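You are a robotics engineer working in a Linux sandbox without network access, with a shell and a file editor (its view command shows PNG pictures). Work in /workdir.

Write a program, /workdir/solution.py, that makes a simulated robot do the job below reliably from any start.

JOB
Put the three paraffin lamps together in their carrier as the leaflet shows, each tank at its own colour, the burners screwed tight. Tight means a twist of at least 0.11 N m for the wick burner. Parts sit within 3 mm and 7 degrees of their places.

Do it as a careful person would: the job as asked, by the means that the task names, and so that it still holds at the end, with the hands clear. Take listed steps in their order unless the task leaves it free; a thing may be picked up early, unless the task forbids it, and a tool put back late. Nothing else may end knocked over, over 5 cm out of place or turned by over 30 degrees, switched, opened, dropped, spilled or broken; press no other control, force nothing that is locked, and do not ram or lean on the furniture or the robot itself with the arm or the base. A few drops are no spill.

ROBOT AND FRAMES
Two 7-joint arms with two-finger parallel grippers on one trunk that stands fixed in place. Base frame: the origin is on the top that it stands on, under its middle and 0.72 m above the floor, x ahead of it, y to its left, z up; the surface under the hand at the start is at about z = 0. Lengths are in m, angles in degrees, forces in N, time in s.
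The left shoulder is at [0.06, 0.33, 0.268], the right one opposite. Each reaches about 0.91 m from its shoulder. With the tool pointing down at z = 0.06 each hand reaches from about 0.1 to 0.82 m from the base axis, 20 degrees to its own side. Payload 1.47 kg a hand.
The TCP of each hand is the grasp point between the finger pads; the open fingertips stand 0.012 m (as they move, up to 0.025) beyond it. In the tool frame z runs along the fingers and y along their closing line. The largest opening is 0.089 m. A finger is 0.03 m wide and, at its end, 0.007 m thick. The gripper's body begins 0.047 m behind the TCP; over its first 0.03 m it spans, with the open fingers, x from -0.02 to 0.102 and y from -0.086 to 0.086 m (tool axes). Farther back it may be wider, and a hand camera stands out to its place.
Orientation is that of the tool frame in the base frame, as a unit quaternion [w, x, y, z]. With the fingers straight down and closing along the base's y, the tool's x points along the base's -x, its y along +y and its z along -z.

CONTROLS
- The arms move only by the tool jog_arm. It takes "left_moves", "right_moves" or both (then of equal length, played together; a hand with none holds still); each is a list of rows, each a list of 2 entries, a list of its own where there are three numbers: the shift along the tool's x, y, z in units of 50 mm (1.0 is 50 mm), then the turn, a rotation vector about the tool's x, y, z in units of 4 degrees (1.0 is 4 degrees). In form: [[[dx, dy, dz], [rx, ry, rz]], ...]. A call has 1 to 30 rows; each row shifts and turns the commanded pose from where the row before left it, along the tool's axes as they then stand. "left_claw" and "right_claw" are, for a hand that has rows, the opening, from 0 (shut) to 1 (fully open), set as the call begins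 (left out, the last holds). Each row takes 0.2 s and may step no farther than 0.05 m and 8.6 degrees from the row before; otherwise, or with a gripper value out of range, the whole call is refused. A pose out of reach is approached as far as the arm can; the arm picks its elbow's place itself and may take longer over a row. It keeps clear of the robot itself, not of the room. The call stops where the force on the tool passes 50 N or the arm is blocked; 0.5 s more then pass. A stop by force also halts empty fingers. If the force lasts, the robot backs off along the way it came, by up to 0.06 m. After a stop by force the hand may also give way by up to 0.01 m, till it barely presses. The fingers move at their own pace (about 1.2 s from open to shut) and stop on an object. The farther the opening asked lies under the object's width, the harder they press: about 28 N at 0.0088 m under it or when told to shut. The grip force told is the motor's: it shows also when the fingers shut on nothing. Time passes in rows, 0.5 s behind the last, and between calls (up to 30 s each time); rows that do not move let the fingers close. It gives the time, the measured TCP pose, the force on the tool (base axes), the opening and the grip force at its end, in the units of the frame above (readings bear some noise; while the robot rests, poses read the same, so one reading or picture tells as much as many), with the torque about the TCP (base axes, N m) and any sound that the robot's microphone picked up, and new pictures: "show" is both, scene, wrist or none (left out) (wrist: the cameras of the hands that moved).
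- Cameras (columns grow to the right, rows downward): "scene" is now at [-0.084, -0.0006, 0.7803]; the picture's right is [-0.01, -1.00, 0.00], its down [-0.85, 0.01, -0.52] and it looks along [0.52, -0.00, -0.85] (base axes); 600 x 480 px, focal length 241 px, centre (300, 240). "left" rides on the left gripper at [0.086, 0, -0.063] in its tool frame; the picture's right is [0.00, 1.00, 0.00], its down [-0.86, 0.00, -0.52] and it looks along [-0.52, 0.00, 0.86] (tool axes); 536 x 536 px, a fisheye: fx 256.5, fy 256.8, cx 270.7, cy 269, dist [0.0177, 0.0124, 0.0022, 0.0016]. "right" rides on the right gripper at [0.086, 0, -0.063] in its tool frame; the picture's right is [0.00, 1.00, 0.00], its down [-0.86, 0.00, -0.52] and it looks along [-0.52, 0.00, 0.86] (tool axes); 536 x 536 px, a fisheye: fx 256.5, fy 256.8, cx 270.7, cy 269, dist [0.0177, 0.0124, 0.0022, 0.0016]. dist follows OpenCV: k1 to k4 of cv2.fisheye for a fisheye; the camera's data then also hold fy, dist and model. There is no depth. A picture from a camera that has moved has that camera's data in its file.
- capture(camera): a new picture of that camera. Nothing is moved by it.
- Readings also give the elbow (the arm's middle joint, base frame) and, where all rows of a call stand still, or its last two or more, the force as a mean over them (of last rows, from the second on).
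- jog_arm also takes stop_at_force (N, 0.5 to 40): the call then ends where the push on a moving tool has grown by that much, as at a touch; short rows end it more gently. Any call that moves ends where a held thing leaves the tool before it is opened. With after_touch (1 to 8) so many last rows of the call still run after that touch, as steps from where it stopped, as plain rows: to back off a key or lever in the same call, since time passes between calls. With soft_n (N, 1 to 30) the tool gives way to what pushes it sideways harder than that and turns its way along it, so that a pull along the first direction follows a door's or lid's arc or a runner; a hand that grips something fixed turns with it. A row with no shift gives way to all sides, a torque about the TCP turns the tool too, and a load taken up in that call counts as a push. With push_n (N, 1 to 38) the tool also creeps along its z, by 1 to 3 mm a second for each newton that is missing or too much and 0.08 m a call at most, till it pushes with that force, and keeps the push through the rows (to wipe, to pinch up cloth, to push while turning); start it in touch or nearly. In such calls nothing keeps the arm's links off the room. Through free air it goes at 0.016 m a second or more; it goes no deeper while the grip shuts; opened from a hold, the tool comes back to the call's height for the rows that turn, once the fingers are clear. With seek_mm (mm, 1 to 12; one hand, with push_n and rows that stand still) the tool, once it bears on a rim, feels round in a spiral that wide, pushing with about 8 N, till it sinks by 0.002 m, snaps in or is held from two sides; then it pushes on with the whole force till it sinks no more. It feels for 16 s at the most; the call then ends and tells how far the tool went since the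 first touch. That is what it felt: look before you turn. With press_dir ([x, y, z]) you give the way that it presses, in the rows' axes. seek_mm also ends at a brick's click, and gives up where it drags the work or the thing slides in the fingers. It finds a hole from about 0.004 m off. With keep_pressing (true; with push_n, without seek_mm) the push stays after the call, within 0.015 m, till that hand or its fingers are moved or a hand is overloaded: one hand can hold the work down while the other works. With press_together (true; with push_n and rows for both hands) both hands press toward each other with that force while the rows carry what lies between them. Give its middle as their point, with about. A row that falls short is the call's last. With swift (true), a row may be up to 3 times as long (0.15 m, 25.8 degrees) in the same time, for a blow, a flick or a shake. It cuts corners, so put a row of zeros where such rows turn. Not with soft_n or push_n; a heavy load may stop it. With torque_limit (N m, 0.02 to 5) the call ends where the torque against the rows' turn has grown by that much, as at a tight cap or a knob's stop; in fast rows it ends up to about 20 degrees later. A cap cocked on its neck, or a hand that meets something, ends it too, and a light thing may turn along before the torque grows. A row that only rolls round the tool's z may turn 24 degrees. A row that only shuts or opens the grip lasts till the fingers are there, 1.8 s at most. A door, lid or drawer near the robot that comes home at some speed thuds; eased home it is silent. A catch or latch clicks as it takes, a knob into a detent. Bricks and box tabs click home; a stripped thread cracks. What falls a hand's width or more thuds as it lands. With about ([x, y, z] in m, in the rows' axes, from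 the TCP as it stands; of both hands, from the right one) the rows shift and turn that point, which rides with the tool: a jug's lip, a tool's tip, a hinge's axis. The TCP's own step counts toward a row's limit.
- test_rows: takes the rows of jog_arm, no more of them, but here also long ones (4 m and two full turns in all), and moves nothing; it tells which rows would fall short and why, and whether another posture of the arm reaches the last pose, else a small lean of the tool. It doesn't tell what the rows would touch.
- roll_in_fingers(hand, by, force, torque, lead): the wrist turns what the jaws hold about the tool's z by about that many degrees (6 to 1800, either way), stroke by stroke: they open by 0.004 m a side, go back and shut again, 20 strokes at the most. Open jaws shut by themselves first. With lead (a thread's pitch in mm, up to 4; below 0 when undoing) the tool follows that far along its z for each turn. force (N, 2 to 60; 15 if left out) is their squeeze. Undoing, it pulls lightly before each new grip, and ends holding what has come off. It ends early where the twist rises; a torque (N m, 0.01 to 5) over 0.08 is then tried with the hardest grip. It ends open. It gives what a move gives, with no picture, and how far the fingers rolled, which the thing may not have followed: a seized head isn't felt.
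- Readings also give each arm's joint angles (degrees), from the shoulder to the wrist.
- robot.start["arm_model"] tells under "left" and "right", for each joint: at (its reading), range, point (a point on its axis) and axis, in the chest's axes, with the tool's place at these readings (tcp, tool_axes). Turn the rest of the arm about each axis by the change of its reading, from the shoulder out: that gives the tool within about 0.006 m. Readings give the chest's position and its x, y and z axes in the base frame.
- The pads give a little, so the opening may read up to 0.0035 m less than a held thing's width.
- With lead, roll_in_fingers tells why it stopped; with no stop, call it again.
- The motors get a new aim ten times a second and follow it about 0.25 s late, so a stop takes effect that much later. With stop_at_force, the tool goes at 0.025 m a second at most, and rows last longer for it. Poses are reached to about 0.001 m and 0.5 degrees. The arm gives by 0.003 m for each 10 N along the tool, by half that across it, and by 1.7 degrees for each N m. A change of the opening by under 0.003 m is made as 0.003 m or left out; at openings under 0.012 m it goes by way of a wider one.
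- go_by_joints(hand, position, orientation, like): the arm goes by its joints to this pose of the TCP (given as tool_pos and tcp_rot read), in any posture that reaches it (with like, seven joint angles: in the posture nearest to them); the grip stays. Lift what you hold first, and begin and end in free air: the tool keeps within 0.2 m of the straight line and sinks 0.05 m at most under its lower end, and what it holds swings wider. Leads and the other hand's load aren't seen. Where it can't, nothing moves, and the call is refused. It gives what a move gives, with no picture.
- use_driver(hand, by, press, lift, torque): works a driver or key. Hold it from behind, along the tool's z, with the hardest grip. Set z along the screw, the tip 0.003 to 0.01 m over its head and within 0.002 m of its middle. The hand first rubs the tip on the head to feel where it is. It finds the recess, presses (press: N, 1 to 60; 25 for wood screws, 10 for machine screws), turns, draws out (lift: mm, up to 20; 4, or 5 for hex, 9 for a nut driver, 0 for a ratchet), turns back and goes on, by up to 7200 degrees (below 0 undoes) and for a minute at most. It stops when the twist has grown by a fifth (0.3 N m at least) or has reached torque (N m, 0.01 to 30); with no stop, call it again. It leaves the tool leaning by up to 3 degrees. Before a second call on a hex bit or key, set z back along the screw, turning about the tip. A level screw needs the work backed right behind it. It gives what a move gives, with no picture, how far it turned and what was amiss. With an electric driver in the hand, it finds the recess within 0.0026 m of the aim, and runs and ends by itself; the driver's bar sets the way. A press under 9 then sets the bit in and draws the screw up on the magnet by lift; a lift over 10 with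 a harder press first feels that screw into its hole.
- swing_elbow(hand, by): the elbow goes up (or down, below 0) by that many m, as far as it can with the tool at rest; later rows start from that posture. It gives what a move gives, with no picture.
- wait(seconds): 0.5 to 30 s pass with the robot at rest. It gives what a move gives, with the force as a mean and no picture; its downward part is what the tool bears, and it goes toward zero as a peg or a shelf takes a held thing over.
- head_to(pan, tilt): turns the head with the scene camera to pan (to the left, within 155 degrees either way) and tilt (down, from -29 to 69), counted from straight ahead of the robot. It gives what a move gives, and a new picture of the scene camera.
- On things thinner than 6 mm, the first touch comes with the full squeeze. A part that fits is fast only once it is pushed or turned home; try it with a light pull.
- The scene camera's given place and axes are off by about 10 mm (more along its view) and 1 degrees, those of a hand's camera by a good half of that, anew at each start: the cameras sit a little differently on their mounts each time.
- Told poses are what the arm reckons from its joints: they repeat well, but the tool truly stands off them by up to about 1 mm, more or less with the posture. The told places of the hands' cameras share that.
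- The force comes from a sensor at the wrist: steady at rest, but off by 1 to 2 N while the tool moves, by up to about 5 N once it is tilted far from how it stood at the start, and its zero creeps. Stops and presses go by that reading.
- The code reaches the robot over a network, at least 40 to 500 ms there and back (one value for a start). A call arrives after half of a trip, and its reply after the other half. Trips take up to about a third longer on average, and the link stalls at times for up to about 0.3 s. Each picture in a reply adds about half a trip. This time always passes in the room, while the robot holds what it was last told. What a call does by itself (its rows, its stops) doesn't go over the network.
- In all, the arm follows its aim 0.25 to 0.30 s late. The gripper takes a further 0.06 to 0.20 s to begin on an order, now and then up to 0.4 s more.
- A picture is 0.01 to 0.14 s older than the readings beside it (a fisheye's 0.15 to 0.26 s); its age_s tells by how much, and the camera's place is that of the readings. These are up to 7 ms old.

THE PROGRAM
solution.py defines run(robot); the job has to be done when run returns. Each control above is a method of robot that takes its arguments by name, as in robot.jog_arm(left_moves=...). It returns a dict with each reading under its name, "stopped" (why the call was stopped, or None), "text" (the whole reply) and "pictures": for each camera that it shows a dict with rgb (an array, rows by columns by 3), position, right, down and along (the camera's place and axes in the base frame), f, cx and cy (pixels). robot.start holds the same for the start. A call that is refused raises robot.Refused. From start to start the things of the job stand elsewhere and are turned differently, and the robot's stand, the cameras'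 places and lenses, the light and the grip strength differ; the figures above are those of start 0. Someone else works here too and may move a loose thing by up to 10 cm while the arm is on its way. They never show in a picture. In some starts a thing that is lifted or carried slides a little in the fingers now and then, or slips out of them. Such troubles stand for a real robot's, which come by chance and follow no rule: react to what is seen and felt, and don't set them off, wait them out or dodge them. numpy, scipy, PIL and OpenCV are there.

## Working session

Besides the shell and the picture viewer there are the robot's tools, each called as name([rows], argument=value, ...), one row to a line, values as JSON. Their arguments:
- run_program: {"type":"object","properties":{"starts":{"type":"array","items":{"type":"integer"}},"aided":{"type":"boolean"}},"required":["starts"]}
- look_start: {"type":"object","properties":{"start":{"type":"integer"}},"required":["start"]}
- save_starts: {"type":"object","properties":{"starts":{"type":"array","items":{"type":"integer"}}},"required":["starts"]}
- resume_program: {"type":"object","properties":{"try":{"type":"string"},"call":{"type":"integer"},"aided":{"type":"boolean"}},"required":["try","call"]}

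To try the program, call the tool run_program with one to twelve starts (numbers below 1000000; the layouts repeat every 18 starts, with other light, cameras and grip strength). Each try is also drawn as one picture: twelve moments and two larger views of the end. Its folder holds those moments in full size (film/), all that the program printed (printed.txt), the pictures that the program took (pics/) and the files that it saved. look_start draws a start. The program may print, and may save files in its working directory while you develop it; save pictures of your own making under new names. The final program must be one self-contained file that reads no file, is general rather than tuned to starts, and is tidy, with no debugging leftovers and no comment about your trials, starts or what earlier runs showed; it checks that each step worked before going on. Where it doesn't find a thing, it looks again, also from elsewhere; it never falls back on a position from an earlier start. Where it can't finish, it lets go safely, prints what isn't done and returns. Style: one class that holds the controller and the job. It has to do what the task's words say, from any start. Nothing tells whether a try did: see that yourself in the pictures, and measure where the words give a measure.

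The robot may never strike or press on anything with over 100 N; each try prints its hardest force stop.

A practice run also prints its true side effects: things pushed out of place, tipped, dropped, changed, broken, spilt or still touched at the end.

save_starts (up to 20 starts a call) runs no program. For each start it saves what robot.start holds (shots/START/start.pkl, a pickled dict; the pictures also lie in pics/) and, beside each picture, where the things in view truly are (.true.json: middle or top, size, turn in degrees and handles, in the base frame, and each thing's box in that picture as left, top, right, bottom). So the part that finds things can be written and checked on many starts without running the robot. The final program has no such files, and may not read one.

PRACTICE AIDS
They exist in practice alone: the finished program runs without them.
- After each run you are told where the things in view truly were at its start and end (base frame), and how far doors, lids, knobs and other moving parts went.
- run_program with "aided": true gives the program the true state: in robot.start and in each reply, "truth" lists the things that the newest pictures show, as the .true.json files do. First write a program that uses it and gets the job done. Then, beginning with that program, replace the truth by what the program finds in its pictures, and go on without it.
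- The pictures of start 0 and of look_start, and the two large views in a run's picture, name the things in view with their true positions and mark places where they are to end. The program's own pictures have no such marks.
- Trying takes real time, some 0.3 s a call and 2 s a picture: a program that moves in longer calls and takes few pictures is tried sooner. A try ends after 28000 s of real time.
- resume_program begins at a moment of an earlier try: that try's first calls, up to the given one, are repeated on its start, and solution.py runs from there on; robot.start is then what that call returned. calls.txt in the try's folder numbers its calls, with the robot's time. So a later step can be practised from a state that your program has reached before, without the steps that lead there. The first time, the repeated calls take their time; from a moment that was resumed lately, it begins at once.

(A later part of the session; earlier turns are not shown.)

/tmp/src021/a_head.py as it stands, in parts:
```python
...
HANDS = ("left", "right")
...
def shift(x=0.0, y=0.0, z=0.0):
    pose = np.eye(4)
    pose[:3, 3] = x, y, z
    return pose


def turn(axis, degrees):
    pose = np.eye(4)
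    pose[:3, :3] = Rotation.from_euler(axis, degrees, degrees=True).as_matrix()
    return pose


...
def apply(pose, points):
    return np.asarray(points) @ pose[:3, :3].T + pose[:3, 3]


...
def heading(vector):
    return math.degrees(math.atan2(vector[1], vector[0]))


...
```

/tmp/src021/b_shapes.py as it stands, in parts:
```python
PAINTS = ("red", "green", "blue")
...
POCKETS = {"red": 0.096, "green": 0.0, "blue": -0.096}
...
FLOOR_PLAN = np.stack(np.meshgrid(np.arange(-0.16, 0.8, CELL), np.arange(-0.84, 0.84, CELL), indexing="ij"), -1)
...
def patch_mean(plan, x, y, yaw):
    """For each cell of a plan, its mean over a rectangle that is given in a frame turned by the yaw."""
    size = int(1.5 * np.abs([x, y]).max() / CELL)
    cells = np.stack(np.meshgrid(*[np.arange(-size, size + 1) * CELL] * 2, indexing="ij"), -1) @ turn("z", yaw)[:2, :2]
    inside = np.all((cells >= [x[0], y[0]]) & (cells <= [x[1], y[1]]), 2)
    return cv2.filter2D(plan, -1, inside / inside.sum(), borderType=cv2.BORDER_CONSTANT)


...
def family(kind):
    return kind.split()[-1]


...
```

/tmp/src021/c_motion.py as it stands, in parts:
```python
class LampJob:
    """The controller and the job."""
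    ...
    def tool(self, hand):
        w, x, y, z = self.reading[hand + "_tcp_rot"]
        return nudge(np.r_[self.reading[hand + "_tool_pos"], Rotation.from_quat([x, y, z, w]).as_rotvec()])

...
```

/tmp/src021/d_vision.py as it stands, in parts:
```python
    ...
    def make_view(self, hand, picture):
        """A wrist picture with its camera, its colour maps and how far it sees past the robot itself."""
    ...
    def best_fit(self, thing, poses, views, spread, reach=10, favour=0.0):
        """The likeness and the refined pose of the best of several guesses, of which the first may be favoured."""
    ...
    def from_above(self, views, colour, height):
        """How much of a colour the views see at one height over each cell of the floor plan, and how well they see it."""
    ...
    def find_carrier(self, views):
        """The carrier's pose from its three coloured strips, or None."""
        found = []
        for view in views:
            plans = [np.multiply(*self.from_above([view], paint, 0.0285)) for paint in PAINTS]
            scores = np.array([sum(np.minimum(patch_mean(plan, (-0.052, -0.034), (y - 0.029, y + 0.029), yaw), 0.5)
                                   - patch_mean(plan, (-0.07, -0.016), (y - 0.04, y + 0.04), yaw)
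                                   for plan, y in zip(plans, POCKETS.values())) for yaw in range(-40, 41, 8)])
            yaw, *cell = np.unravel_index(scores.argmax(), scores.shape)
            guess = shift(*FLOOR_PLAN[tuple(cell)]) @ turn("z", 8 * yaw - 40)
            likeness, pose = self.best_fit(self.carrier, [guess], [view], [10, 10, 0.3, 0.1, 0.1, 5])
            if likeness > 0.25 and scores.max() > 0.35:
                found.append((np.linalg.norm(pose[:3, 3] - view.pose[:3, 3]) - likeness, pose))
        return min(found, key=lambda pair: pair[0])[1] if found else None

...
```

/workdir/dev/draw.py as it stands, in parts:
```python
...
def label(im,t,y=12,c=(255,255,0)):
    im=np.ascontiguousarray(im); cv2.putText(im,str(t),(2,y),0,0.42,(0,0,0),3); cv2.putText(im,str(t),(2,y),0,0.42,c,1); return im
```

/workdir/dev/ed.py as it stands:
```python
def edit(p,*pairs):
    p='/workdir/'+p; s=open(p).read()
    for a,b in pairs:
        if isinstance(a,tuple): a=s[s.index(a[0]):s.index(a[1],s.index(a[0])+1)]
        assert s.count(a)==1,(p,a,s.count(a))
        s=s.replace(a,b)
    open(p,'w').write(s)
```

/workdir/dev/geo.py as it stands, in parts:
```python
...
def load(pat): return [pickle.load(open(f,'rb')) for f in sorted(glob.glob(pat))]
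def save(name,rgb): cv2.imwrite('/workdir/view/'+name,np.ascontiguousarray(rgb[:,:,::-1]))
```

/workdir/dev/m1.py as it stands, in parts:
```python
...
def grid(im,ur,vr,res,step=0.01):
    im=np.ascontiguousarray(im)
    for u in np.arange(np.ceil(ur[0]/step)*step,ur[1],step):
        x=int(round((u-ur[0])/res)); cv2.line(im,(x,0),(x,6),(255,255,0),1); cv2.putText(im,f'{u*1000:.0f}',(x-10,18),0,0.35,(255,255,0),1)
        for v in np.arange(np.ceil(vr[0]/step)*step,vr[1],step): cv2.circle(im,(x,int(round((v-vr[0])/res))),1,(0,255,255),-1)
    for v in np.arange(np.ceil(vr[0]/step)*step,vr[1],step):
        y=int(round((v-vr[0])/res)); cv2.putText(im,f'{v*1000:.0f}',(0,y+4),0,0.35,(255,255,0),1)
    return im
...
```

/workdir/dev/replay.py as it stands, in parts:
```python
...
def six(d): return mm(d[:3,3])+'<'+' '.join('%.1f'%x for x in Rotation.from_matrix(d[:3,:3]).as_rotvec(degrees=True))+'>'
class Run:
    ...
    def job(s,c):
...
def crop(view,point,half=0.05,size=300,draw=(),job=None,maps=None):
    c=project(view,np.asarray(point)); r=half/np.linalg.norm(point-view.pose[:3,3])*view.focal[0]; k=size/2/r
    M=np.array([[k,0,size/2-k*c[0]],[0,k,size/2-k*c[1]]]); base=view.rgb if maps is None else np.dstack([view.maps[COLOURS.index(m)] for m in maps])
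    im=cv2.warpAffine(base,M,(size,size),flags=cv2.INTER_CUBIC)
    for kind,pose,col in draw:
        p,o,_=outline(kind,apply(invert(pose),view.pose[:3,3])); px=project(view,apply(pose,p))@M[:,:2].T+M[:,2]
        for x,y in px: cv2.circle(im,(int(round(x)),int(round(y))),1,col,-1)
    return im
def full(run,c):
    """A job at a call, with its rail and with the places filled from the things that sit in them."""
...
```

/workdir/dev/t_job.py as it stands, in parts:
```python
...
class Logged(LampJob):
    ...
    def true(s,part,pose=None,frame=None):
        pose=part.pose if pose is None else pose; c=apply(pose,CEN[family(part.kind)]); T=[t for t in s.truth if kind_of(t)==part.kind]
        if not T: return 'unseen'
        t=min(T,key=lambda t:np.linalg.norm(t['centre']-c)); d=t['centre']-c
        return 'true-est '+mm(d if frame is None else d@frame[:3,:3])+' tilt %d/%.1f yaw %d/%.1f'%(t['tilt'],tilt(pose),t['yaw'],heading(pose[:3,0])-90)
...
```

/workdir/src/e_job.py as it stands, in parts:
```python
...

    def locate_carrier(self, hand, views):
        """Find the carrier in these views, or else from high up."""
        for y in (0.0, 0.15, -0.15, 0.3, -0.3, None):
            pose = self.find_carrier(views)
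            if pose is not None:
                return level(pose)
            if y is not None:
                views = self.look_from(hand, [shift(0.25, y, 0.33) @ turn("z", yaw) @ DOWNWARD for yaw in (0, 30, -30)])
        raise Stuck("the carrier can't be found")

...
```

```bash
cd /workdir; cat dev/t_job.py; cat dev/replay.py; cat /tmp/c1.py; cat dev/chim.py; cat dev/lg.sh; ls runs shots | head -120
```

```text
    # dev
import pickle, time, traceback
np.set_printoptions(precision=4,suppress=True,linewidth=200)
def kind_of(t):
    n=t['name']
    if 'rail' in n or 'rack' in n or 'board' in n: return None
    return n.split()[0]+' tank' if 'tank' in n else 'burner' if 'wick' in n else 'dome' if 'dome' in n else 'chimney' if 'glass' in n else 'reflector' if 'reflector' in n else 'carrier' if 'carrier' in n else None
CEN=dict(tank=[.0053,0,.023],burner=[0,0,.03],dome=[0,0,.0125],chimney=[0,0,.048],reflector=[0,0,.0465],carrier=[0,0,.026])
CAMERA_MOUNT = np.array([[0, -0.8556, -0.5176, 0.0864], [1, 0, 0, 0], [0, -0.5176, 0.8556, -0.0632], [0, 0, 0, 1]])
def mm(v): return '['+' '.join('%.1f'%(x*1e3) for x in v)+']'
def six(d): return mm(d[:3,3])+'<'+' '.join('%.1f'%x for x in Rotation.from_matrix(d[:3,:3]).as_rotvec(degrees=True))+'>'
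class Logged(LampJob):
    limit=1700
    def __init__(s,robot):
        s.log=open('log.txt','w'); s.snaps=open('snaps.pkl','wb'); s.t0=time.time(); s.ncall=0; s.truth=robot.start.get('truth') or []; s.errors=0; s.story=[]
        super().__init__(robot); pickle.dump(robot.start,s.snaps)
    def note(s,*a): print(*a,file=s.log); s.log.flush()
    def say(s,*a): s.note('**',*a); s.story.append(' '.join(map(str,a)))
    def command(s,name,**k):
        if s.reading.get('clock',0)>s.limit: s.limit=1e9; raise Stuck('time')
        t=time.time(); h=k.get('hand') or k.get('camera') or ('left' if 'left_moves' in k else 'right'); s.ncall+=1
        try: o=super().command(name,**k)
        except s.robot.Refused as e:
            s.say('REFUSED',s.ncall,name); s.note(h,'from',s.reading[h+'_joint angles'],'to',np.round(k.get('like',[]),1).tolist(),np.round(k.get('position',[]),3),str(e)[:300]); raise
        r=s.reading; extra={a:(round(b,3) if isinstance(b,float) else b) for a,b in k.items() if a not in('hand','position','orientation','like','camera') and not a.endswith('_moves')}
        s.truth=o.get('truth') or s.truth; off=np.abs(np.array(k['like'])-r[h+'_joint angles']).max() if 'like' in k else 0
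        s.note(' ',s.ncall,'%.1f'%r['clock'],name[:4],h[0],r[h+'_tool_pos'],np.round(r[h+'_joint angles']).astype(int).tolist(),'w',r[h+'_gripper_width'],'F',r[h+'_contact_force'],extra or '','OFF %s'%np.round(k['like']).astype(int).tolist() if off>12 else '',(o.get('stopped') or '')[:160],[(a,b) for a,b in o.items() if 'sound' in a or 'hear' in a] or '')
        if name=='roll_in_fingers' or 'heard' in o['text'] or 'thud' in o['text']: s.note('TEXT',o['text'][:900].replace('\n',' '))
        if o.get('stopped') and 'as much as was asked' not in o['stopped'] and name!='roll_in_fingers': s.say('STOPPED',s.ncall,name,o['stopped'][:70])
        if o.get('pictures'):
            for hand,p in o['pictures'].items():
                cv2.imwrite('p%04d.png'%s.ncall,np.ascontiguousarray(p['rgb'][:,:,::-1]))
                pickle.dump(dict(call=s.ncall,hand=hand,pic={a:b for a,b in p.items() if a!='rgb'},truth=o.get('truth'),reading={a:b for a,b in r.items() if a not in('pictures','truth','text')},
                    things=[vars(t) for t in s.things],held={a:[i for i,t in enumerate(s.things) if t is b] for a,b in s.held.items()},mounts=s.mounts,stack=[f.name for f in traceback.extract_stack()[-7:-1]]),s.snaps); s.snaps.flush()
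        return o
    def true(s,part,pose=None,frame=None):
        pose=part.pose if pose is None else pose; c=apply(pose,CEN[family(part.kind)]); T=[t for t in s.truth if kind_of(t)==part.kind]
        if not T: return 'unseen'
        t=min(T,key=lambda t:np.linalg.norm(t['centre']-c)); d=t['centre']-c
        return 'true-est '+mm(d if frame is None else d@frame[:3,:3])+' tilt %d/%.1f yaw %d/%.1f'%(t['tilt'],tilt(pose),t['yaw'],heading(pose[:3,0])-90)
    def survey(s):
        super().survey(); s.note('SURVEY',s.missing(),[six(invert(CAMERA_MOUNT)@s.mounts[h]) for h in HANDS])
        for t in s.things[1:]: s.note('   ',t.kind,six(t.pose),round(getattr(t,'likeness',0),2))
        if s.missing(): s.say('missing',s.missing())
    def plan(s,part,place,hands):
        t=time.process_time(); p=super().plan(part,place,hands)
        s.note('PLAN',part.kind,middle(part).round(3),'tilt %.0f'%tilt(part.pose),p and(p.hand,'pitch',p.pitch,'cost %.1f'%p.cost,p.final,'w%.0f'%(p.way.width*1e3)),'cpu %.1f'%(time.process_time()-t))
        if p is None: s.say('NOPLAN',s.ncall,part.kind)
        return p
    def travel(s,h,g):
        r=super().travel(h,g)
        if not r: s.say('NOROUTE',s.ncall,h); s.note(np.degrees(g).round())
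        return r
    def identify(s,part,poses,views):
        r=super().identify(part,poses,views)
        if not s.unexplored: s.note('IDENT',part.kind,'%.2f'%part.likeness,s.true(part))
        return r
    def search(s,*a): s.say('SEARCH',s.ncall,s.missing()); super().search(*a); s.say('->',s.ncall,s.missing())
    def grasp(s,part,plan):
        r=super().grasp(part,plan); T=s.tool(plan.hand)
        s.note('GRASP',r,s.opening(plan.hand),r and six(part.grip@plan.grip),r and s.true(part,T@part.grip,T))
        if not r: s.say('MISSED',s.ncall,part.kind)
        return r
    def measure_held(s,view):
        part=s.held[view.hand]; g=part.grip; before=s.true(part,view.tool@g,view.tool); super().measure_held(view); c=CEN[family(part.kind)]
        s.note('HELD',part.kind,'prior:',before,'| moved',mm(apply(part.grip,c)-apply(g,c)),'foot',mm(part.grip[:3,3]-g[:3,3]),'like %.2f'%s.likeness(part,part.pose,[view]),'swung %.1f'%angle(g[:3,2],part.grip[:3,2]))
        if angle(g[:3,2],part.grip[:3,2])>1.5: s.say('swung',s.ncall,part.kind,'%.0f'%angle(g[:3,2],part.grip[:3,2]))
    def measure_base(s,place,view):
        b=s.base(place); P=b.pose; r=super().measure_base(place,view)
        s.note('BASE',b.kind,r,six(invert(level(P))@level(b.pose)),'like %.2f'%s.likeness(b,b.pose,[view]),s.true(b))
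        if not r: s.say('CARRIER MOVED',s.ncall)
        return r
    def lower(s,hand,goal,entry,push):
        g0=super().lower(hand,goal,entry,push); g=-0.099 if g0 is None else g0; part=s.held[hand]; s.note('LOWER',part.kind,'gap %.1f'%(g*1e3),'off',mm(((s.tool(hand)@part.grip)-goal)[:2,3]),s.true(part,s.tool(hand)@part.grip))
        if g>STEPS[family(part.kind)].slack or g0 is None: s.say('rim',s.ncall,family(part.kind),'%.0f'%(g*1e3))
        return g0
    def screw(s,hand,place):
        z=s.tool(hand)[2,3]; r=super().screw(hand,place); s.note('SCREW',r,place.turned,'sank %.1f'%((z-s.tool(hand)[2,3])*1e3))
        if not r: s.say('NOT TIGHT',s.ncall)
        return r
    def is_seated(s,place,part,view):
        n=s.ncall; r=super().is_seated(place,part,view); s.note('CONFIRM',place.paint,part.kind,r,six(invert(s.seat(place))@part.pose),'like %.2f'%s.likeness(part,part.pose,[view]),s.true(part,s.seat(place)))
        if not r or s.ncall>n: s.say('confirm',s.ncall,part.kind,r)
        return r
    def retake(s,place): s.say('RETAKE',s.ncall,place.paint,place.step); super().retake(place)
    def take_off(s,place): s.note('TAKEOFF',place.paint,bool(place.part)); super().take_off(place)
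    def push_aside(s,part): s.say('PUSH',s.ncall,part.kind); super().push_aside(part)
    def stands_upright(s,seat,view):
        r=super().stands_upright(seat,view); s.note('TIPPED',not r,s.true(Record(kind='reflector',pose=seat)))
        if not r: s.say('tipped',s.ncall)
        return r
    def identify_in_slot(s,part,views):
        r=super().identify_in_slot(part,views); s.note('SLOT','%.2f'%part.likeness,s.true(part)); return r
    def has_lost(s,hand):
        k=s.held[hand].kind
        if s.opening(hand)<0.5*s.held[hand].width: s.say('LOST',s.ncall,k)
        return super().has_lost(hand)
    def install(s,part,place):
        s.note('INSTALL',place and place.paint,part.kind,s.reading['clock'])
        try: super().install(part,place)
        except (Stuck,s.robot.Refused): raise
        except Exception:
            s.errors+=1; s.say('ERROR',s.ncall,traceback.format_exc()[-400:])
            if s.errors>2 or any(s.held.values()): raise Stuck('errors')
def run(robot):
    j=Logged(robot)
    try: j.run()
    finally: print('real',round(time.time()-j.t0),'sim',j.reading['clock'],'calls',j.ncall,'; '.join(j.story)[:900])
import sys; sys.path.insert(0,'/workdir/dev')
from draw import *
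import copy,types
exec(src(),globals())
CEN=dict(tank=[.0053,0,.023],burner=[0,0,.03],dome=[0,0,.0125],chimney=[0,0,.048],reflector=[0,0,.0465],carrier=[0,0,.026])
CAMERA_MOUNT = np.array([[0, -0.8556, -0.5176, 0.0864], [1, 0, 0, 0], [0, -0.5176, 0.8556, -0.0632], [0, 0, 0, 1]])
def kind_of(t):
    n=t['name']
    if 'rail' in n or 'rack' in n or 'board' in n: return None
    return n.split()[0]+' tank' if 'tank' in n else 'burner' if 'wick' in n else 'dome' if 'dome' in n else 'chimney' if 'glass' in n else 'reflector' if 'reflector' in n else 'carrier' if 'carrier' in n else None
def mm(v): return '['+' '.join('%.1f'%(x*1e3) for x in v)+']'
def six(d): return mm(d[:3,3])+'<'+' '.join('%.1f'%x for x in Rotation.from_matrix(d[:3,:3]).as_rotvec(degrees=True))+'>'
class Run:
    def __init__(s,name):
        s.dir=glob.glob(f'/workdir/runs/{name}')[0]; f=open(s.dir+'/snaps.pkl','rb'); L=[]
        try:
            while 1: L.append(pickle.load(f))
        except EOFError: pass
        s.start=L[0]; s.snaps=L[1:]; P=[p for p in sorted(glob.glob(s.dir+'/pics/*.png')) if not os.path.basename(p).startswith('000')]
        for a in s.snaps: a['file']=s.dir+'/p%04d.png'%a['call']
        s.by={a['call']:a for a in s.snaps}; s.j=None
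    def rgb(s,c): return cv2.imread(s.by[c]['file'])[:,:,::-1].copy()
    def job(s,c):
        a=s.by[c]
        if s.j is None:
            class R:
                start=s.start
                class Refused(Exception): pass
            s.j=LampJob(R()); s.told=dict(s.j.mounts); s.cal=None
        j=s.j; j.reading=a['reading']; j.things=[Record(**t) for t in copy.deepcopy(a['things'])]; j.mounts=dict(s.cal or a.get('mounts') or {h:s.told[h]@a['correction'][h] for h in HANDS}); j.unexplored=False
        j.held={h:(j.things[i[0]] if i else None) for h,i in a['held'].items()}
        for t in j.things:
            if t.kind in('room','carrier','rack','rail'): setattr(j,t.kind,t)
        return j
    def view(s,c):
        a=s.by[c]; j=s.j; r=j.reading; j.reading=a['reading']; v=j.make_view(a['hand'],dict(a['pic'],rgb=s.rgb(c))); j.reading=r; return v
    def recalibrate(s):
        first=next(a['call'] for a in s.snaps if 'install' in a['stack'] or 'approach' in a['stack'] or len(a['things'])>6); j=s.job(first); j.mounts=dict(s.told); j.things=j.things[:4]; out={}
        for h in ('right','left'):
            V=[s.view(a['call']) for a in s.snaps if a['hand']==h and a['call']<first]
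            j.carrier.pose=out[h]=j.fit(j.carrier,j.carrier.pose,V,[10,10,0.01,0.01,0.01,3],(30,20,12,8,5,3,2,1,1),calibrate=h); out[h+'like']=j.likeness(j.carrier,j.carrier.pose,V[-4:])
        s.cal=dict(j.mounts); return out
    def truth(s,c,kind,near=None):
        T=[t for t in s.by[c]['truth'] if kind_of(t)==kind]
        return T if near is None else min(T,key=lambda t:np.linalg.norm(np.array(t['centre'])-near)) if T else None
def true_pose(t):
    k=family(kind_of(t)); return shift(*t['centre'])@turn('z',t['yaw']+90)@shift(*-np.array(CEN[k]))
def crop(view,point,half=0.05,size=300,draw=(),job=None,maps=None):
    c=project(view,np.asarray(point)); r=half/np.linalg.norm(point-view.pose[:3,3])*view.focal[0]; k=size/2/r
    M=np.array([[k,0,size/2-k*c[0]],[0,k,size/2-k*c[1]]]); base=view.rgb if maps is None else np.dstack([view.maps[COLOURS.index(m)] for m in maps])
    im=cv2.warpAffine(base,M,(size,size),flags=cv2.INTER_CUBIC)
    for kind,pose,col in draw:
        p,o,_=outline(kind,apply(invert(pose),view.pose[:3,3])); px=project(view,apply(pose,p))@M[:,:2].T+M[:,2]
        for x,y in px: cv2.circle(im,(int(round(x)),int(round(y))),1,col,-1)
    return im
def full(run,c):
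    """A job at a call, with its rail and with the places filled from the things that sit in them."""
    j=run.job(c); j.misses=[]
    j.rail=next((t for t in j.things if t.kind=='rail'),None)
    for p in j.places: p.part=None; p.done=False
    for p in j.places:
        if p.step=='tank' or j.place('tank',p.paint).part:
            for t in j.things:
                if t.kind==p.kind and is_at(t,j.seat(p),0.005,10): p.part=t; p.done=True
    return j
exec(open('/workdir/dev/replay.py').read())
R=Run('021_start132')
class Rb:
    start=R.start
    class Refused(Exception): pass
j=LampJob(Rb()); V=[j.make_view(h,R.start['pictures'][h]) for h in HANDS]
for view in V:
    plans = [np.multiply(*j.from_above([view], paint, 0.0285)) for paint in PAINTS]
    scores = np.array([sum(np.minimum(patch_mean(plan, (-0.052, -0.034), (y - 0.029, y + 0.029), yaw), 0.5)
                       - patch_mean(plan, (-0.07, -0.016), (y - 0.04, y + 0.04), yaw)
                       for plan, y in zip(plans, POCKETS.values())) for yaw in range(-40, 41, 8)])
    yaw, *cell = np.unravel_index(scores.argmax(), scores.shape)
    guess = shift(*FLOOR_PLAN[tuple(cell)]) @ turn("z", 8 * yaw - 40)
    likeness, pose = j.best_fit(j.carrier, [guess], [view], [10, 10, 0.3, 0.1, 0.1, 5])
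    print(view.hand,scores.max(),likeness,six(pose),view.pose[:3,3])
save('a.png',np.hstack([v.rgb for v in V]))
print({k:v for k,v in R.start.items() if 'torque' in k}); print({k:v for k,v in Run('021_start140').snaps[-1]['reading'].items() if 'torque' in k or 'force' in k})
import glob,re,sys,numpy as np
kind=sys.argv[2] if len(sys.argv)>2 else 'chimney'
def vec(s): return np.array([float(x) for x in s.split()])
def rows(pat):
    for f in sorted(glob.glob(f'/workdir/runs/{pat}/log.txt')):
        base=None; seq=[]; who=''
        for l in open(f):
            if l.startswith('INSTALL') or 'RETAKE' in l:
                if seq: yield f.split('/')[-2],who,seq
                seq=[]; base=None; who=l.split()[1]
            m=re.match(r'BASE \w+ tank True \[(.*?)\].*like (\S+) true-est \[(.*?)\]',l)
            if m: base=vec(m[3]); bm=vec(m[1])
            m=re.match(r'HELD.*moved \[(.*?)\]',l)
            if m: hm=vec(m[1])
            m=re.match(r'LOWER %s gap (\S+) off \[(.*?)\] true-est \[(.*?)\] tilt (\d+)/(\S+) yaw \S+/(\S+)'%kind,l)
            if m and base is not None: seq.append(dict(gap=float(m[1]),off=vec(m[2]),held=vec(m[3]),base=base,tilt=int(m[4]),bm=bm,hm=hm,yaw=float(m[6]))); base=None
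        if seq: yield f.split('/')[-2],who,seq
if __name__=='__main__':
    for pat in sys.argv[1].split(','):
        R=list(rows(pat+'_*')); n=[len(s) for _,_,s in R]
        print(pat,'installs',len(R),'attempts',np.bincount(n).tolist())
        F=[s[0] for _,_,s in R]
        for k in('off','held','base'): A=np.array([a[k][:2] for a in F]); print('  first',k,'mean',A.mean(0).round(2),'sd',A.std(0).round(2))
        E=np.array([a['off']+a['held'][:2]-a['base'][:2] for a in F]); ok=np.array([a['gap']<4 for a in F])
        print('  total mean',E.mean(0).round(2),'sd',E.std(0).round(2)); 
        for name,who,s in R:
            if len(s)>1: a=s[0]; print('   ',name[4:],who,'off',a['off'],'held',a['held'][:2],'base',a['base'][:2],'bm',a['bm'][:2],'hm',a['hm'][0],'tilt',a['tilt'],'gaps',[round(b['gap']) for b in s][:10])
#!/bin/bash
# usage: lg.sh run from to [all]
f=$(ls -d /workdir/runs/$1*)/log.txt
awk -v a=$2 -v b=$3 '/^  [0-9]+ [0-9.]+ /{n=$1} n>=a&&n<=b' $f | sed -e 's/true-est/t-e/g; s/ | reading-view.*//; s/; the commanded pose.*//; s/the push on the tool grew by as much as was asked.*/TOUCH/; s/  */ /g' | { [ -z "$4" ] && grep -v '^ [0-9]* [0-9.]* ' || cat; } | cut -c1-${W:-230}
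runs:
002_start1
003_start0
004_start0
005_start0
006_start0
007_start0
008_start0
009_start21
009_start33
010_start21
011_start19
011_start20
011_start21
011_start23
011_start24
011_start26
011_start27
011_start28
011_start30
011_start31
011_start33
011_start35
012_start0
013_start36
013_start37
013_start38
013_start39
013_start40
013_start43
013_start44
013_start47
013_start49
013_start50
013_start51
013_start52
014_start39
015_start39
016_start56
016_start57
016_start59
016_start60
016_start61
016_start62
016_start63
016_start64
016_start65
016_start66
016_start68
016_start71
017_start44
017_start57
017_start60
017_start61
017_start62
017_start64
017_start66
017_start69
017_start71
017_start77
017_start81
017_start85
018_start103
018_start72
018_start73
018_start75
018_start78
018_start79
018_start82
018_start84
018_start87
018_start88
018_start89
018_start99
019_start87
020_start108
020_start110
020_start112
020_start113
020_start115
020_start116
020_start117
020_start119
020_start122
020_start123
020_start124
020_start125
021_start127
021_start128
021_start130
021_start132
021_start133
021_start134
021_start135
021_start138
021_start139
021_start140
021_start142
021_start143
025_start0
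025_start1
025_start19

shots:
0
1
10
1008
1009
1010
1011
1012
1013
1014
1015
1016
1017
1018
1019
1020
```

```bash
cd /workdir; ls shots/1008 shots/1008/pics; python3 - <<'E'
import json,glob,pickle,numpy as np
print(open(glob.glob('/workdir/shots/1008/**/*scene*.true.json',recursive=True)[0]).read()[:900])
s=pickle.load(open('/workdir/shots/1008/start.pkl','rb')); print(s.keys()); print({k:v for k,v in s['pictures']['scene'].items() if k!='rgb'})
E
cat dev/draw.py | head -40
```

```text
shots/1008:
pics
start.pkl

shots/1008/pics:
000_left.json
000_left.png
000_left.true.json
000_right.json
000_right.png
000_right.true.json
000_scene.json
000_scene.png
000_scene.true.json
{"time_s": 0.0, "things": [{"name": "lamp carrier", "centre": [0.26, 0.015, 0.026], "size": [0.3, 0.1, 0.052], "yaw": -90.0, "tilt": 0, "foot_top_z": [0.0, 0.052], "box": [235, 256, 336, 294]}, {"name": "red lamp tank", "centre": [0.314, 0.414, 0.031], "size": [0.054, 0.064, 0.046], "yaw": -92.0, "tilt": 0, "foot_top_z": [0.008, 0.054], "box": [143, 252, 169, 276]}, {"name": "flame dome", "centre": [0.192, -0.513, 0.013], "size": [0.027, 0.027, 0.025], "yaw": -21.0, "tilt": 0, "foot_top_z": [0.0, 0.025]}, {"name": "glass chimney", "centre": [0.58, -0.29, 0.048], "size": [0.048, 0.046, 0.096], "yaw": 160.0, "tilt": 0, "foot_top_z": [0.0, 0.096], "box": [359, 173, 372, 196]}, {"name": "reflector", "centre": [0.211, -0.387, 0.055], "size": [0.054, 0.003, 0.093], "yaw": -90.0, "tilt": 1, "foot_top_z": [0.008, 0.101], "box": [415, 270, 435, 281]}, {"name": "green lamp tank", "centre": [0.462,
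dict_keys(['stopped', 'text', 'clock', 'left_tool_pos', 'left_tcp_rot', 'left_contact_force', 'left_ft_torque', 'left_gripper_width', 'left_finger_force', 'left_joint angles', 'left_elbow', 'right_tool_pos', 'right_tcp_rot', 'right_contact_force', 'right_ft_torque', 'right_gripper_width', 'right_finger_force', 'right_joint angles', 'right_elbow', 'chest position', 'chest axes', 'head pan, tilt', 'pictures', 'arm_model'])
{'position': array([-0.0842, -0.0052,  0.7801]), 'right': array([-0.0682, -0.9977,  0.    ]), 'down': array([-0.8527,  0.0583, -0.5191]), 'along': array([ 0.5179, -0.0354, -0.8547]), 'f': 271.9, 'cx': 300.0, 'cy': 240.0, 'age_s': 0.046}
import pickle,glob,json,sys,os
import numpy as np, cv2
np.set_printoptions(precision=4,suppress=True,linewidth=200)
def src(*names):
    return ''.join(open(f).read() for f in sorted(glob.glob('/workdir/src/[a-z]_*.py')) if not names or os.path.basename(f)[0] in names)
def save(name,rgb): cv2.imwrite('/workdir/view/'+name,np.ascontiguousarray(rgb[:,:,::-1]))
def wire(s):
    if s.round:
        a=np.linspace(0,2*np.pi,40); L=[np.c_[np.cos(a)*s.half[0],np.sin(a)*s.half[0],np.full(40,z)] for z in(-s.half[2],s.half[2])]
    else:
        L=[];t=np.linspace(-1,1,30)
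        for k in range(3):
            for a in(-1,1):
                for b in(-1,1): L.append(np.roll(np.c_[t,np.full(30,a),np.full(30,b)],k,1)*s.half)
    return [l@s.pose[:3,:3].T+s.pose[:3,3] for l in L]
def grid(ims,cols):
    H=max(i.shape[0] for i in ims);W=max(i.shape[1] for i in ims)
    ims=[cv2.copyMakeBorder(np.ascontiguousarray(i),0,H-i.shape[0],0,W-i.shape[1],0) for i in ims]
    while len(ims)%cols: ims.append(ims[0]*0)
    return np.vstack([np.hstack(ims[i:i+cols]) for i in range(0,len(ims),cols)])
def label(im,t,y=12,c=(255,255,0)):
    im=np.ascontiguousarray(im); cv2.putText(im,str(t),(2,y),0,0.42,(0,0,0),3); cv2.putText(im,str(t),(2,y),0,0.42,c,1); return im
```

```bash
cd /workdir; export OMP_NUM_THREADS=1 OPENBLAS_NUM_THREADS=1; cat > dev/carr.py <<'E'
exec(open('/workdir/dev/replay.py').read())
def starts():
    for d in sorted(glob.glob('/workdir/shots/*/start.pkl'),key=lambda p:int(p.split('/')[-2])):
        s=pickle.load(open(d,'rb')); T=json.load(open(d.replace('start.pkl','pics/000_scene.true.json')))['things']
        t=[t for t in T if 'carrier' in t['name']]
        yield d.split('/')[-2],s,t[0] if t else None
    for d in sorted(glob.glob('/workdir/runs/0[12][0-9]_start*/snaps.pkl')):
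        if d.split('/')[-2][:3] in('016','017','018','020','021'):
            s=pickle.load(open(d,'rb')); t=[t for t in s['truth'] if 'carrier' in t['name']]
            yield d.split('/')[-2],s,t[0] if t else None
def job_of(s):
    class Rb:
        start=s
        class Refused(Exception): pass
    return LampJob(Rb())
if __name__=='__main__':
  part=int(sys.argv[1])
  for n,(name,s,t) in enumerate(starts()):
    if n%2!=part: continue
    j=job_of(s); V=[j.make_view(h,s['pictures'][h]) for h in HANDS]; out=[]
    for view in V:
        plans = [np.multiply(*j.from_above([view], paint, 0.0285)) for paint in PAINTS]
        scores = np.array([sum(np.minimum(patch_mean(plan, (-0.052, -0.034), (y - 0.029, y + 0.029), yaw), 0.5)
                           - patch_mean(plan, (-0.07, -0.016), (y - 0.04, y + 0.04), yaw)
                           for plan, y in zip(plans, POCKETS.values())) for yaw in range(-40, 41, 8)])
        yaw, *cell = np.unravel_index(scores.argmax(), scores.shape)
        guess = shift(*FLOOR_PLAN[tuple(cell)]) @ turn("z", 8 * yaw - 40)
        likeness, pose = j.best_fit(j.carrier, [guess], [view], [10, 10, 0.3, 0.1, 0.1, 5])
        out.append('%s s%.2f l%.2f e%3.0f %3.0f'%(view.hand[0],scores.max(),likeness,1e3*np.linalg.norm(pose[:2,3]-t['centre'][:2]),heading(pose[:3,0])-90-t['yaw']))
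    print(name,t['centre'][:2],t['yaw'],' | '.join(out),flush=True)
E
(python3 dev/carr.py 0 > /tmp/ca0.txt 2>&1 &  python3 dev/carr.py 1 > /tmp/ca1.txt 2>&1; wait); cat /tmp/ca0.txt /tmp/ca1.txt | cut -c1-100
```

```text
0 [0.26, 0.015] -90.0 l s1.07 l0.77 e  3   0 | r s1.06 l0.52 e 28  -0
2 [0.31, 0.065] -90.0 l s1.06 l0.69 e  7  -0 | r s1.05 l0.46 e 20  -1
4 [0.26, 0.015] -90.0 l s1.07 l0.76 e  4   1 | r s1.05 l0.82 e 14  -1
6 [0.26, -0.085] -90.0 l s1.06 l0.83 e  6   0 | r s0.22 l0.05 e376  38
8 [0.26, -0.035] -90.0 l s1.04 l0.48 e 12  -0 | r s0.37 l0.49 e 14  -1
10 [0.31, 0.015] -90.0 l s1.05 l0.50 e 13  -0 | r s1.05 l0.55 e 28   0
12 [0.26, 0.115] -90.0 l s1.06 l0.77 e  3   0 | r s0.36 l0.46 e557 -20
14 [0.31, -0.035] -90.0 l s1.06 l0.78 e  4   1 | r s0.36 l0.21 e577 -12
16 [0.31, 0.015] -90.0 l s1.07 l0.73 e  6   1 | r s1.08 l0.46 e 26   0
1008 [0.26, 0.015] -90.0 l s1.07 l0.79 e  2   0 | r s1.05 l0.56 e 17  -0
1010 [0.31, 0.065] -90.0 l s0.71 l0.75 e  5   0 | r s1.05 l0.45 e 17  -0
1012 [0.26, 0.015] -90.0 l s1.05 l0.49 e 21  -0 | r s0.37 l0.21 e606 -26
1014 [0.26, -0.085] -90.0 l s1.02 l0.50 e 25   1 | r s0.26 l0.07 e672   1
1016 [0.26, -0.035] -90.0 l s0.41 l0.18 e292  40 | r s0.26 l0.13 e591 -21
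1018 [0.31, 0.015] -90.0 l s1.07 l0.83 e  7   1 | r s1.07 l0.85 e  9  -0
1020 [0.26, 0.115] -90.0 l s1.06 l0.81 e  9   1 | r s1.05 l0.48 e 13   0
1022 [0.31, -0.035] -90.0 l s0.53 l0.76 e  7   1 | r s0.36 l0.21 e576   1
1024 [0.31, 0.015] -90.0 l s1.00 l0.50 e 18   1 | r s1.02 l0.51 e 15   0
1026 [0.26, 0.015] -90.0 l s1.09 l0.80 e  3  -0 | r s0.95 l0.45 e 18  -0
1028 [0.31, 0.065] -90.0 l s1.05 l0.69 e  8   0 | r s1.04 l0.81 e  4   0
1030 [0.26, 0.015] -90.0 l s0.40 l0.19 e410 -19 | r s0.71 l0.52 e 23   0
1032 [0.26, -0.085] -90.0 l s0.47 l0.69 e  5   1 | r s0.29 l0.56 e  2   0
1034 [0.26, -0.035] -90.0 l s1.06 l0.46 e 30   0 | r s0.23 l0.04 e387  37
1036 [0.31, 0.015] -90.0 l s1.07 l0.73 e  4   1 | r s1.05 l0.81 e 11  -0
1038 [0.26, 0.115] -90.0 l s1.03 l0.77 e  5   0 | r s0.37 l0.45 e 23   0
1040 [0.31, -0.035] -90.0 l s0.95 l0.80 e  6  -0 | r s0.98 l0.78 e  9   0
1042 [0.31, 0.015] -90.0 l s1.05 l0.72 e  8   1 | r s1.06 l0.55 e 11   0
1044 [0.26, 0.015] -90.0 l s0.48 l0.65 e  8  -0 | r s0.98 l0.50 e 17   0
1046 [0.31, 0.065] -90.0 l s1.04 l0.74 e  7   1 | r s1.06 l0.48 e 14  -0
1048 [0.26, 0.015] -90.0 l s1.07 l0.72 e  7   0 | r s0.40 l0.39 e 16   1
1050 [0.26, -0.085] -90.0 l s1.05 l0.54 e 23   0 | r s0.37 l0.18 e261   1
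1052 [0.26, -0.035] -90.0 l s0.42 l0.18 e375  43 | r s1.07 l0.52 e 19  -0
1054 [0.31, 0.015] -90.0 l s1.08 l0.73 e  5   1 | r s1.05 l0.49 e  8  -0
1056 [0.26, 0.115] -90.0 l s1.04 l0.75 e  1   1 | r s0.36 l0.18 e579 -19
1058 [0.31, -0.035] -90.0 l s1.07 l0.50 e 23   0 | r s1.08 l0.48 e 27  -0
1060 [0.31, 0.015] -90.0 l s1.02 l0.47 e 19   1 | r s1.05 l0.49 e 12  -0
1062 [0.26, 0.015] -90.0 l s0.71 l0.77 e  8   0 | r s1.04 l0.53 e 22  -0
1064 [0.31, 0.065] -90.0 l s1.05 l0.77 e  5   0 | r s1.04 l0.45 e 19  -0
1066 [0.26, 0.015] -90.0 l s1.05 l0.77 e  8   1 | r s0.31 l0.15 e234  -1
Traceback (most recent call last):
  File "/workdir/dev/carr.py", line 20, in <module>
    j=job_of(s); V=[j.make_view(h,s['pictures'][h]) for h in HANDS]; out=[]
  File "/workdir/dev/carr.py", line 15, in job_of
    return LampJob(Rb())
  File "<string>", line 434, in __init__
  File "<string>", line 730, in told_mount
KeyError: 'pictures'
1 [0.31, -0.035] -90.0 l s1.02 l0.43 e 23   1 | r s0.34 l0.26 e594  -0
3 [0.26, 0.115] -90.0 l s1.05 l0.72 e  3   0 | r s1.05 l0.49 e 20  -0
5 [0.26, 0.115] -90.0 l s1.02 l0.45 e 13  -0 | r s1.07 l0.49 e 18   1
7 [0.31, -0.085] -90.0 l s0.42 l0.21 e284  38 | r s0.36 l0.18 e225  -3
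9 [0.31, -0.035] -90.0 l s1.06 l0.74 e  8   0 | r s1.07 l0.83 e  1   0
11 [0.315, -0.037] -90.0 l s1.05 l0.72 e  4  -0 | r s1.06 l0.50 e 28  -1
13 [0.26, 0.115] -90.0 l s0.54 l0.14 e408   2 | r s1.05 l0.55 e 18  -0
15 [0.26, -0.185] -90.0 l s0.43 l0.19 e583 -42 | r s0.47 l0.55 e 18   1
17 [0.31, -0.035] -90.0 l s0.99 l0.51 e 16   0 | r s1.06 l0.50 e 15   0
1009 [0.31, -0.035] -90.0 l s1.06 l0.77 e 14   0 | r s0.50 l0.62 e 15   1
1011 [0.26, 0.115] -90.0 l s1.04 l0.46 e 18   0 | r s0.73 l0.46 e 20   0
1013 [0.26, 0.115] -90.0 l s1.06 l0.70 e 15   1 | r s1.05 l0.53 e 12   1
1015 [0.31, -0.085] -90.0 l s1.03 l0.58 e 11   1 | r s0.44 l0.76 e 25  -0
1017 [0.31, -0.035] -90.0 l s1.02 l0.72 e  9   1 | r s1.06 l0.54 e 24  -0
1019 [0.315, -0.037] -90.0 l s0.90 l0.74 e 12   0 | r s1.05 l0.45 e 19   0
1021 [0.26, 0.115] -90.0 l s1.04 l0.45 e 21   0 | r s1.06 l0.53 e 13  -0
1023 [0.26, -0.185] -90.0 l s0.41 l0.10 e398   2 | r s0.46 l0.45 e 35  -1
1025 [0.31, -0.035] -90.0 l s0.99 l0.74 e  6   1 | r s1.07 l0.50 e 19  -0
1027 [0.31, -0.035] -90.0 l s0.95 l0.74 e 15   0 | r s1.06 l0.47 e 20  -0
1029 [0.26, 0.115] -90.0 l s0.99 l0.76 e  9   1 | r s0.36 l0.43 e 20  -0
1031 [0.26, 0.115] -90.0 l s1.03 l0.53 e  8   0 | r s1.05 l0.52 e 20   0
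1033 [0.31, -0.085] -90.0 l s1.04 l0.49 e 13  -0 | r s1.04 l0.79 e 17  -0
1035 [0.31, -0.035] -90.0 l s1.07 l0.72 e  9   0 | r s1.05 l0.48 e 21  -0
1037 [0.315, -0.037] -90.0 l s1.00 l0.77 e  3   1 | r s0.46 l0.43 e 35  -0
1039 [0.26, 0.115] -90.0 l s1.07 l0.75 e 11   0 | r s1.05 l0.57 e 15  -0
1041 [0.26, -0.185] -90.0 l s0.65 l0.72 e  9   0 | r s0.45 l0.55 e 19   1
1043 [0.31, -0.035] -90.0 l s1.05 l0.44 e 23   0 | r s0.37 l0.15 e626 -15
1045 [0.31, -0.035] -90.0 l s0.43 l0.10 e348   3 | r s0.36 l0.40 e 25  -0
1047 [0.26, 0.115] -90.0 l s1.00 l0.74 e 12   1 | r s1.05 l0.51 e 26  -0
1049 [0.26, 0.115] -90.0 l s1.05 l0.80 e  5  -0 | r s1.08 l0.46 e 23  -0
1051 [0.31, -0.085] -90.0 l s1.04 l0.50 e 17   1 | r s0.42 l0.21 e423 -41
1053 [0.31, -0.035] -90.0 l s1.05 l0.73 e  6   0 | r s0.36 l0.19 e684 -11
1055 [0.315, -0.037] -90.0 l s1.06 l0.78 e  5   0 | r s1.06 l0.52 e  8   1
1057 [0.26, 0.115] -90.0 l s1.07 l0.73 e  3  -0 | r s0.49 l0.40 e510 -16
1059 [0.26, -0.185] -90.0 l s1.01 l0.49 e 24   1 | r s0.96 l0.46 e 19  -1
1061 [0.31, -0.035] -90.0 l s1.03 l0.48 e 19   0 | r s1.01 l0.43 e 29   1
1063 [0.31, -0.035] -90.0 l s1.01 l0.47 e 22   1 | r s0.72 l0.43 e 17  -1
1065 [0.26, 0.115] -90.0 l s1.02 l0.52 e 12   1 | r s1.04 l0.44 e 18   1
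1067 [0.26, 0.115] -90.0 l s1.07 l0.79 e  6   0 | r s1.06 l0.52 e 25   0
Traceback (most recent call last):
  File "/workdir/dev/carr.py", line 20, in <module>
    j=job_of(s); V=[j.make_view(h,s['pictures'][h]) for h in HANDS]; out=[]
  File "/workdir/dev/carr.py", line 15, in job_of
    return LampJob(Rb())
  File "<string>", line 434, in __init__
  File "<string>", line 730, in told_mount
KeyError: 'pictures'
```

```bash
cd /workdir; export OMP_NUM_THREADS=1 OPENBLAS_NUM_THREADS=1; grep -l "CARRIER MOVED" runs/*/log.txt; python3 - <<'E'
exec(open('dev/ed.py').read())
edit('src/d_vision.py',('''        """The carrier's pose from its three coloured strips, or None."""''','''        """The pose of the carrier within reach, from two or three of its coloured strips, or None."""'''),
('''            yaw, *cell = np.unravel_index(scores.argmax(), scores.shape)
''','''            scores *= np.linalg.norm(FLOOR_PLAN, axis=2) < 0.55
            yaw, *cell = np.unravel_index(scores.argmax(), scores.shape)
'''),('likeness > 0.25 and scores.max() > 0.35','likeness > 0.25 and scores.max() > 0.6'))
E
cat > /tmp/c2.py <<'E'
exec(open('/workdir/dev/replay.py').read())
for d in sorted(glob.glob('/workdir/runs/0[12][0-9]_start*')):
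    name=d.split('/')[-1]
    if name[:3] not in('017','018','020','021'): continue
    R=Run(name)
    A=[a for a in R.snaps if 'locate_carrier' in a['stack']]
    if not A: continue
    t=[t for t in R.start['truth'] if 'carrier' in t['name']][0]
    for a in A[:3]:
        j=R.job(a['call']); 
        if not any(x.kind=='room' for x in j.things): j.room.pose=None
        view=R.view(a['call'])
        plans = [np.multiply(*j.from_above([view], paint, 0.0285)) for paint in PAINTS]
        scores = np.array([sum(np.minimum(patch_mean(plan, (-0.052, -0.034), (y - 0.029, y + 0.029), yaw), 0.5)
                           - patch_mean(plan, (-0.07, -0.016), (y - 0.04, y + 0.04), yaw)
                           for plan, y in zip(plans, POCKETS.values())) for yaw in range(-40, 41, 8)])
        p=j.find_carrier([view])
        print(name,a['call'],t['centre'],'%.2f'%scores.max(),p is not None and six(p))
E
python3 /tmp/c2.py
```

```text
(no output)
```

```bash
cd /workdir; export OMP_NUM_THREADS=1 OPENBLAS_NUM_THREADS=1; python3 dev/chim.py 021 chimney | cut -c1-200; cat > /tmp/v1.py <<'E'
exec(open('/workdir/dev/replay.py').read())
ims=[]
for name in ('021_start140','021_start130','021_start142'):
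    R=Run(name); last=-99; n=0
    for a in R.snaps:
        if 'insert' in a['stack'] and a['held'][a['hand']] and a['things'][a['held'][a['hand']][0]]['kind']=='chimney':
            if a['call']-last>8 and n<3:
                j=full(R,a['call']); v=R.view(a['call']); part=j.held[a['hand']]; part.pose=v.tool@part.grip
                tank=min((t for t in j.things if family(t.kind)=='tank'),key=lambda t:np.linalg.norm(t.pose[:2,3]-part.pose[:2,3]))
                im=crop(v,apply(tank.pose,[0,0,0.075]),0.075,430); ims.append(label(im,f'{name} {a["call"]} {a["hand"]} {tank.kind}')); n+=1
            last=a['call']
save('a.png',grid(ims,3))
E
python3 /tmp/v1.py
```

```text
021 installs 37 attempts [0, 24, 4, 3, 0, 2, 0, 0, 1, 0, 1, 1, 0, 0, 0, 0, 0, 0, 1]
  first off mean [0.18 0.25] sd [0.46 0.48]
  first held mean [-0.14 -0.1 ] sd [0.64 0.73]
  first base mean [ 0.12 -0.17] sd [1.13 0.76]
  total mean [-0.08  0.33] sd [1.16 0.7 ]
    start128 red off [0.3 0.4] held [0.5 0.5] base [ 0.5 -0. ] bm [-0.7  0.1] hm 0.2 tilt 1 gaps [18, 1]
    start130 red off [-0.6  0.9] held [ 0.5 -0.3] base [ 0.6 -0.7] bm [-0.7 -0. ] hm 0.5 tilt 0 gaps [18, 6, 19, 19, 23, 32, 24, 23, 27, 2]
    start133 green off [0.  0.3] held [-0.7  0.2] base [-1.7  0.5] bm [0.3 0.1] hm 0.5 tilt 1 gaps [6, 19, 19, 20, 2]
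    start133 blue off [ 1.2 -0.2] held [-0.9  0.7] base [-0.3  1.6] bm [-1.7 -0.2] hm 0.7 tilt 0 gaps [19, 1]
    start138 blue off [0.4 0.8] held [-0.7 -0.8] base [-0.5  0.9] bm [-0.4 -0.1] hm 0.5 tilt 1 gaps [19, 18, 0]
    start140 blue off [-0.3  0.1] held [-0.1 -0.1] base [-0.5 -0. ] bm [-0.6  0.4] hm 0.6 tilt 1 gaps [18, 18, 18, 16, 18, 22, 16, 17, 17, 19]
    start140 blue off [-0.7  0.7] held [ 0.2 -0.5] base [ 5.4 -0.9] bm [0.5 0.3] hm 0.8 tilt 0 gaps [24, 26, 26, 26, 26, 26, 25, 2]
    start140 green off [ 0.3 -0.1] held [ 0.2 -0.9] base [-0.  -0.8] bm [-0.6 -0.1] hm 0.6 tilt 0 gaps [18, 6, 0]
    start142 red off [0.7 0.6] held [ 0.2 -0.7] base [ 0.5 -0.3] bm [-0.6  0. ] hm -0.3 tilt 1 gaps [18, 0]
    start142 green off [0.1 0.6] held [-0.6 -0.8] base [-0.7 -0.3] bm [-0.3 -0.4] hm 0.2 tilt 1 gaps [6, 0]
    start142 blue off [0.5 0.2] held [-0.4 -0.6] base [-0.  -0.4] bm [-0.9 -0.3] hm 0.4 tilt 0 gaps [18, 18, 19, 19, 9, 25, 24, 9, 13, 26]
    start142 green off [ 0.3 -1.4] held [-1.  -0.3] base [ 0.2 -0.4] bm [-1.  -0.3] hm 0.2 tilt 0 gaps [19, 19, 2]
    start143 blue off [ 0.4 -0.5] held [-0.5 -0.1] base [ 0.7 -0.6] bm [-0.6  0.5] hm 0.4 tilt 1 gaps [18, 6, 19, 19, 1]
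```

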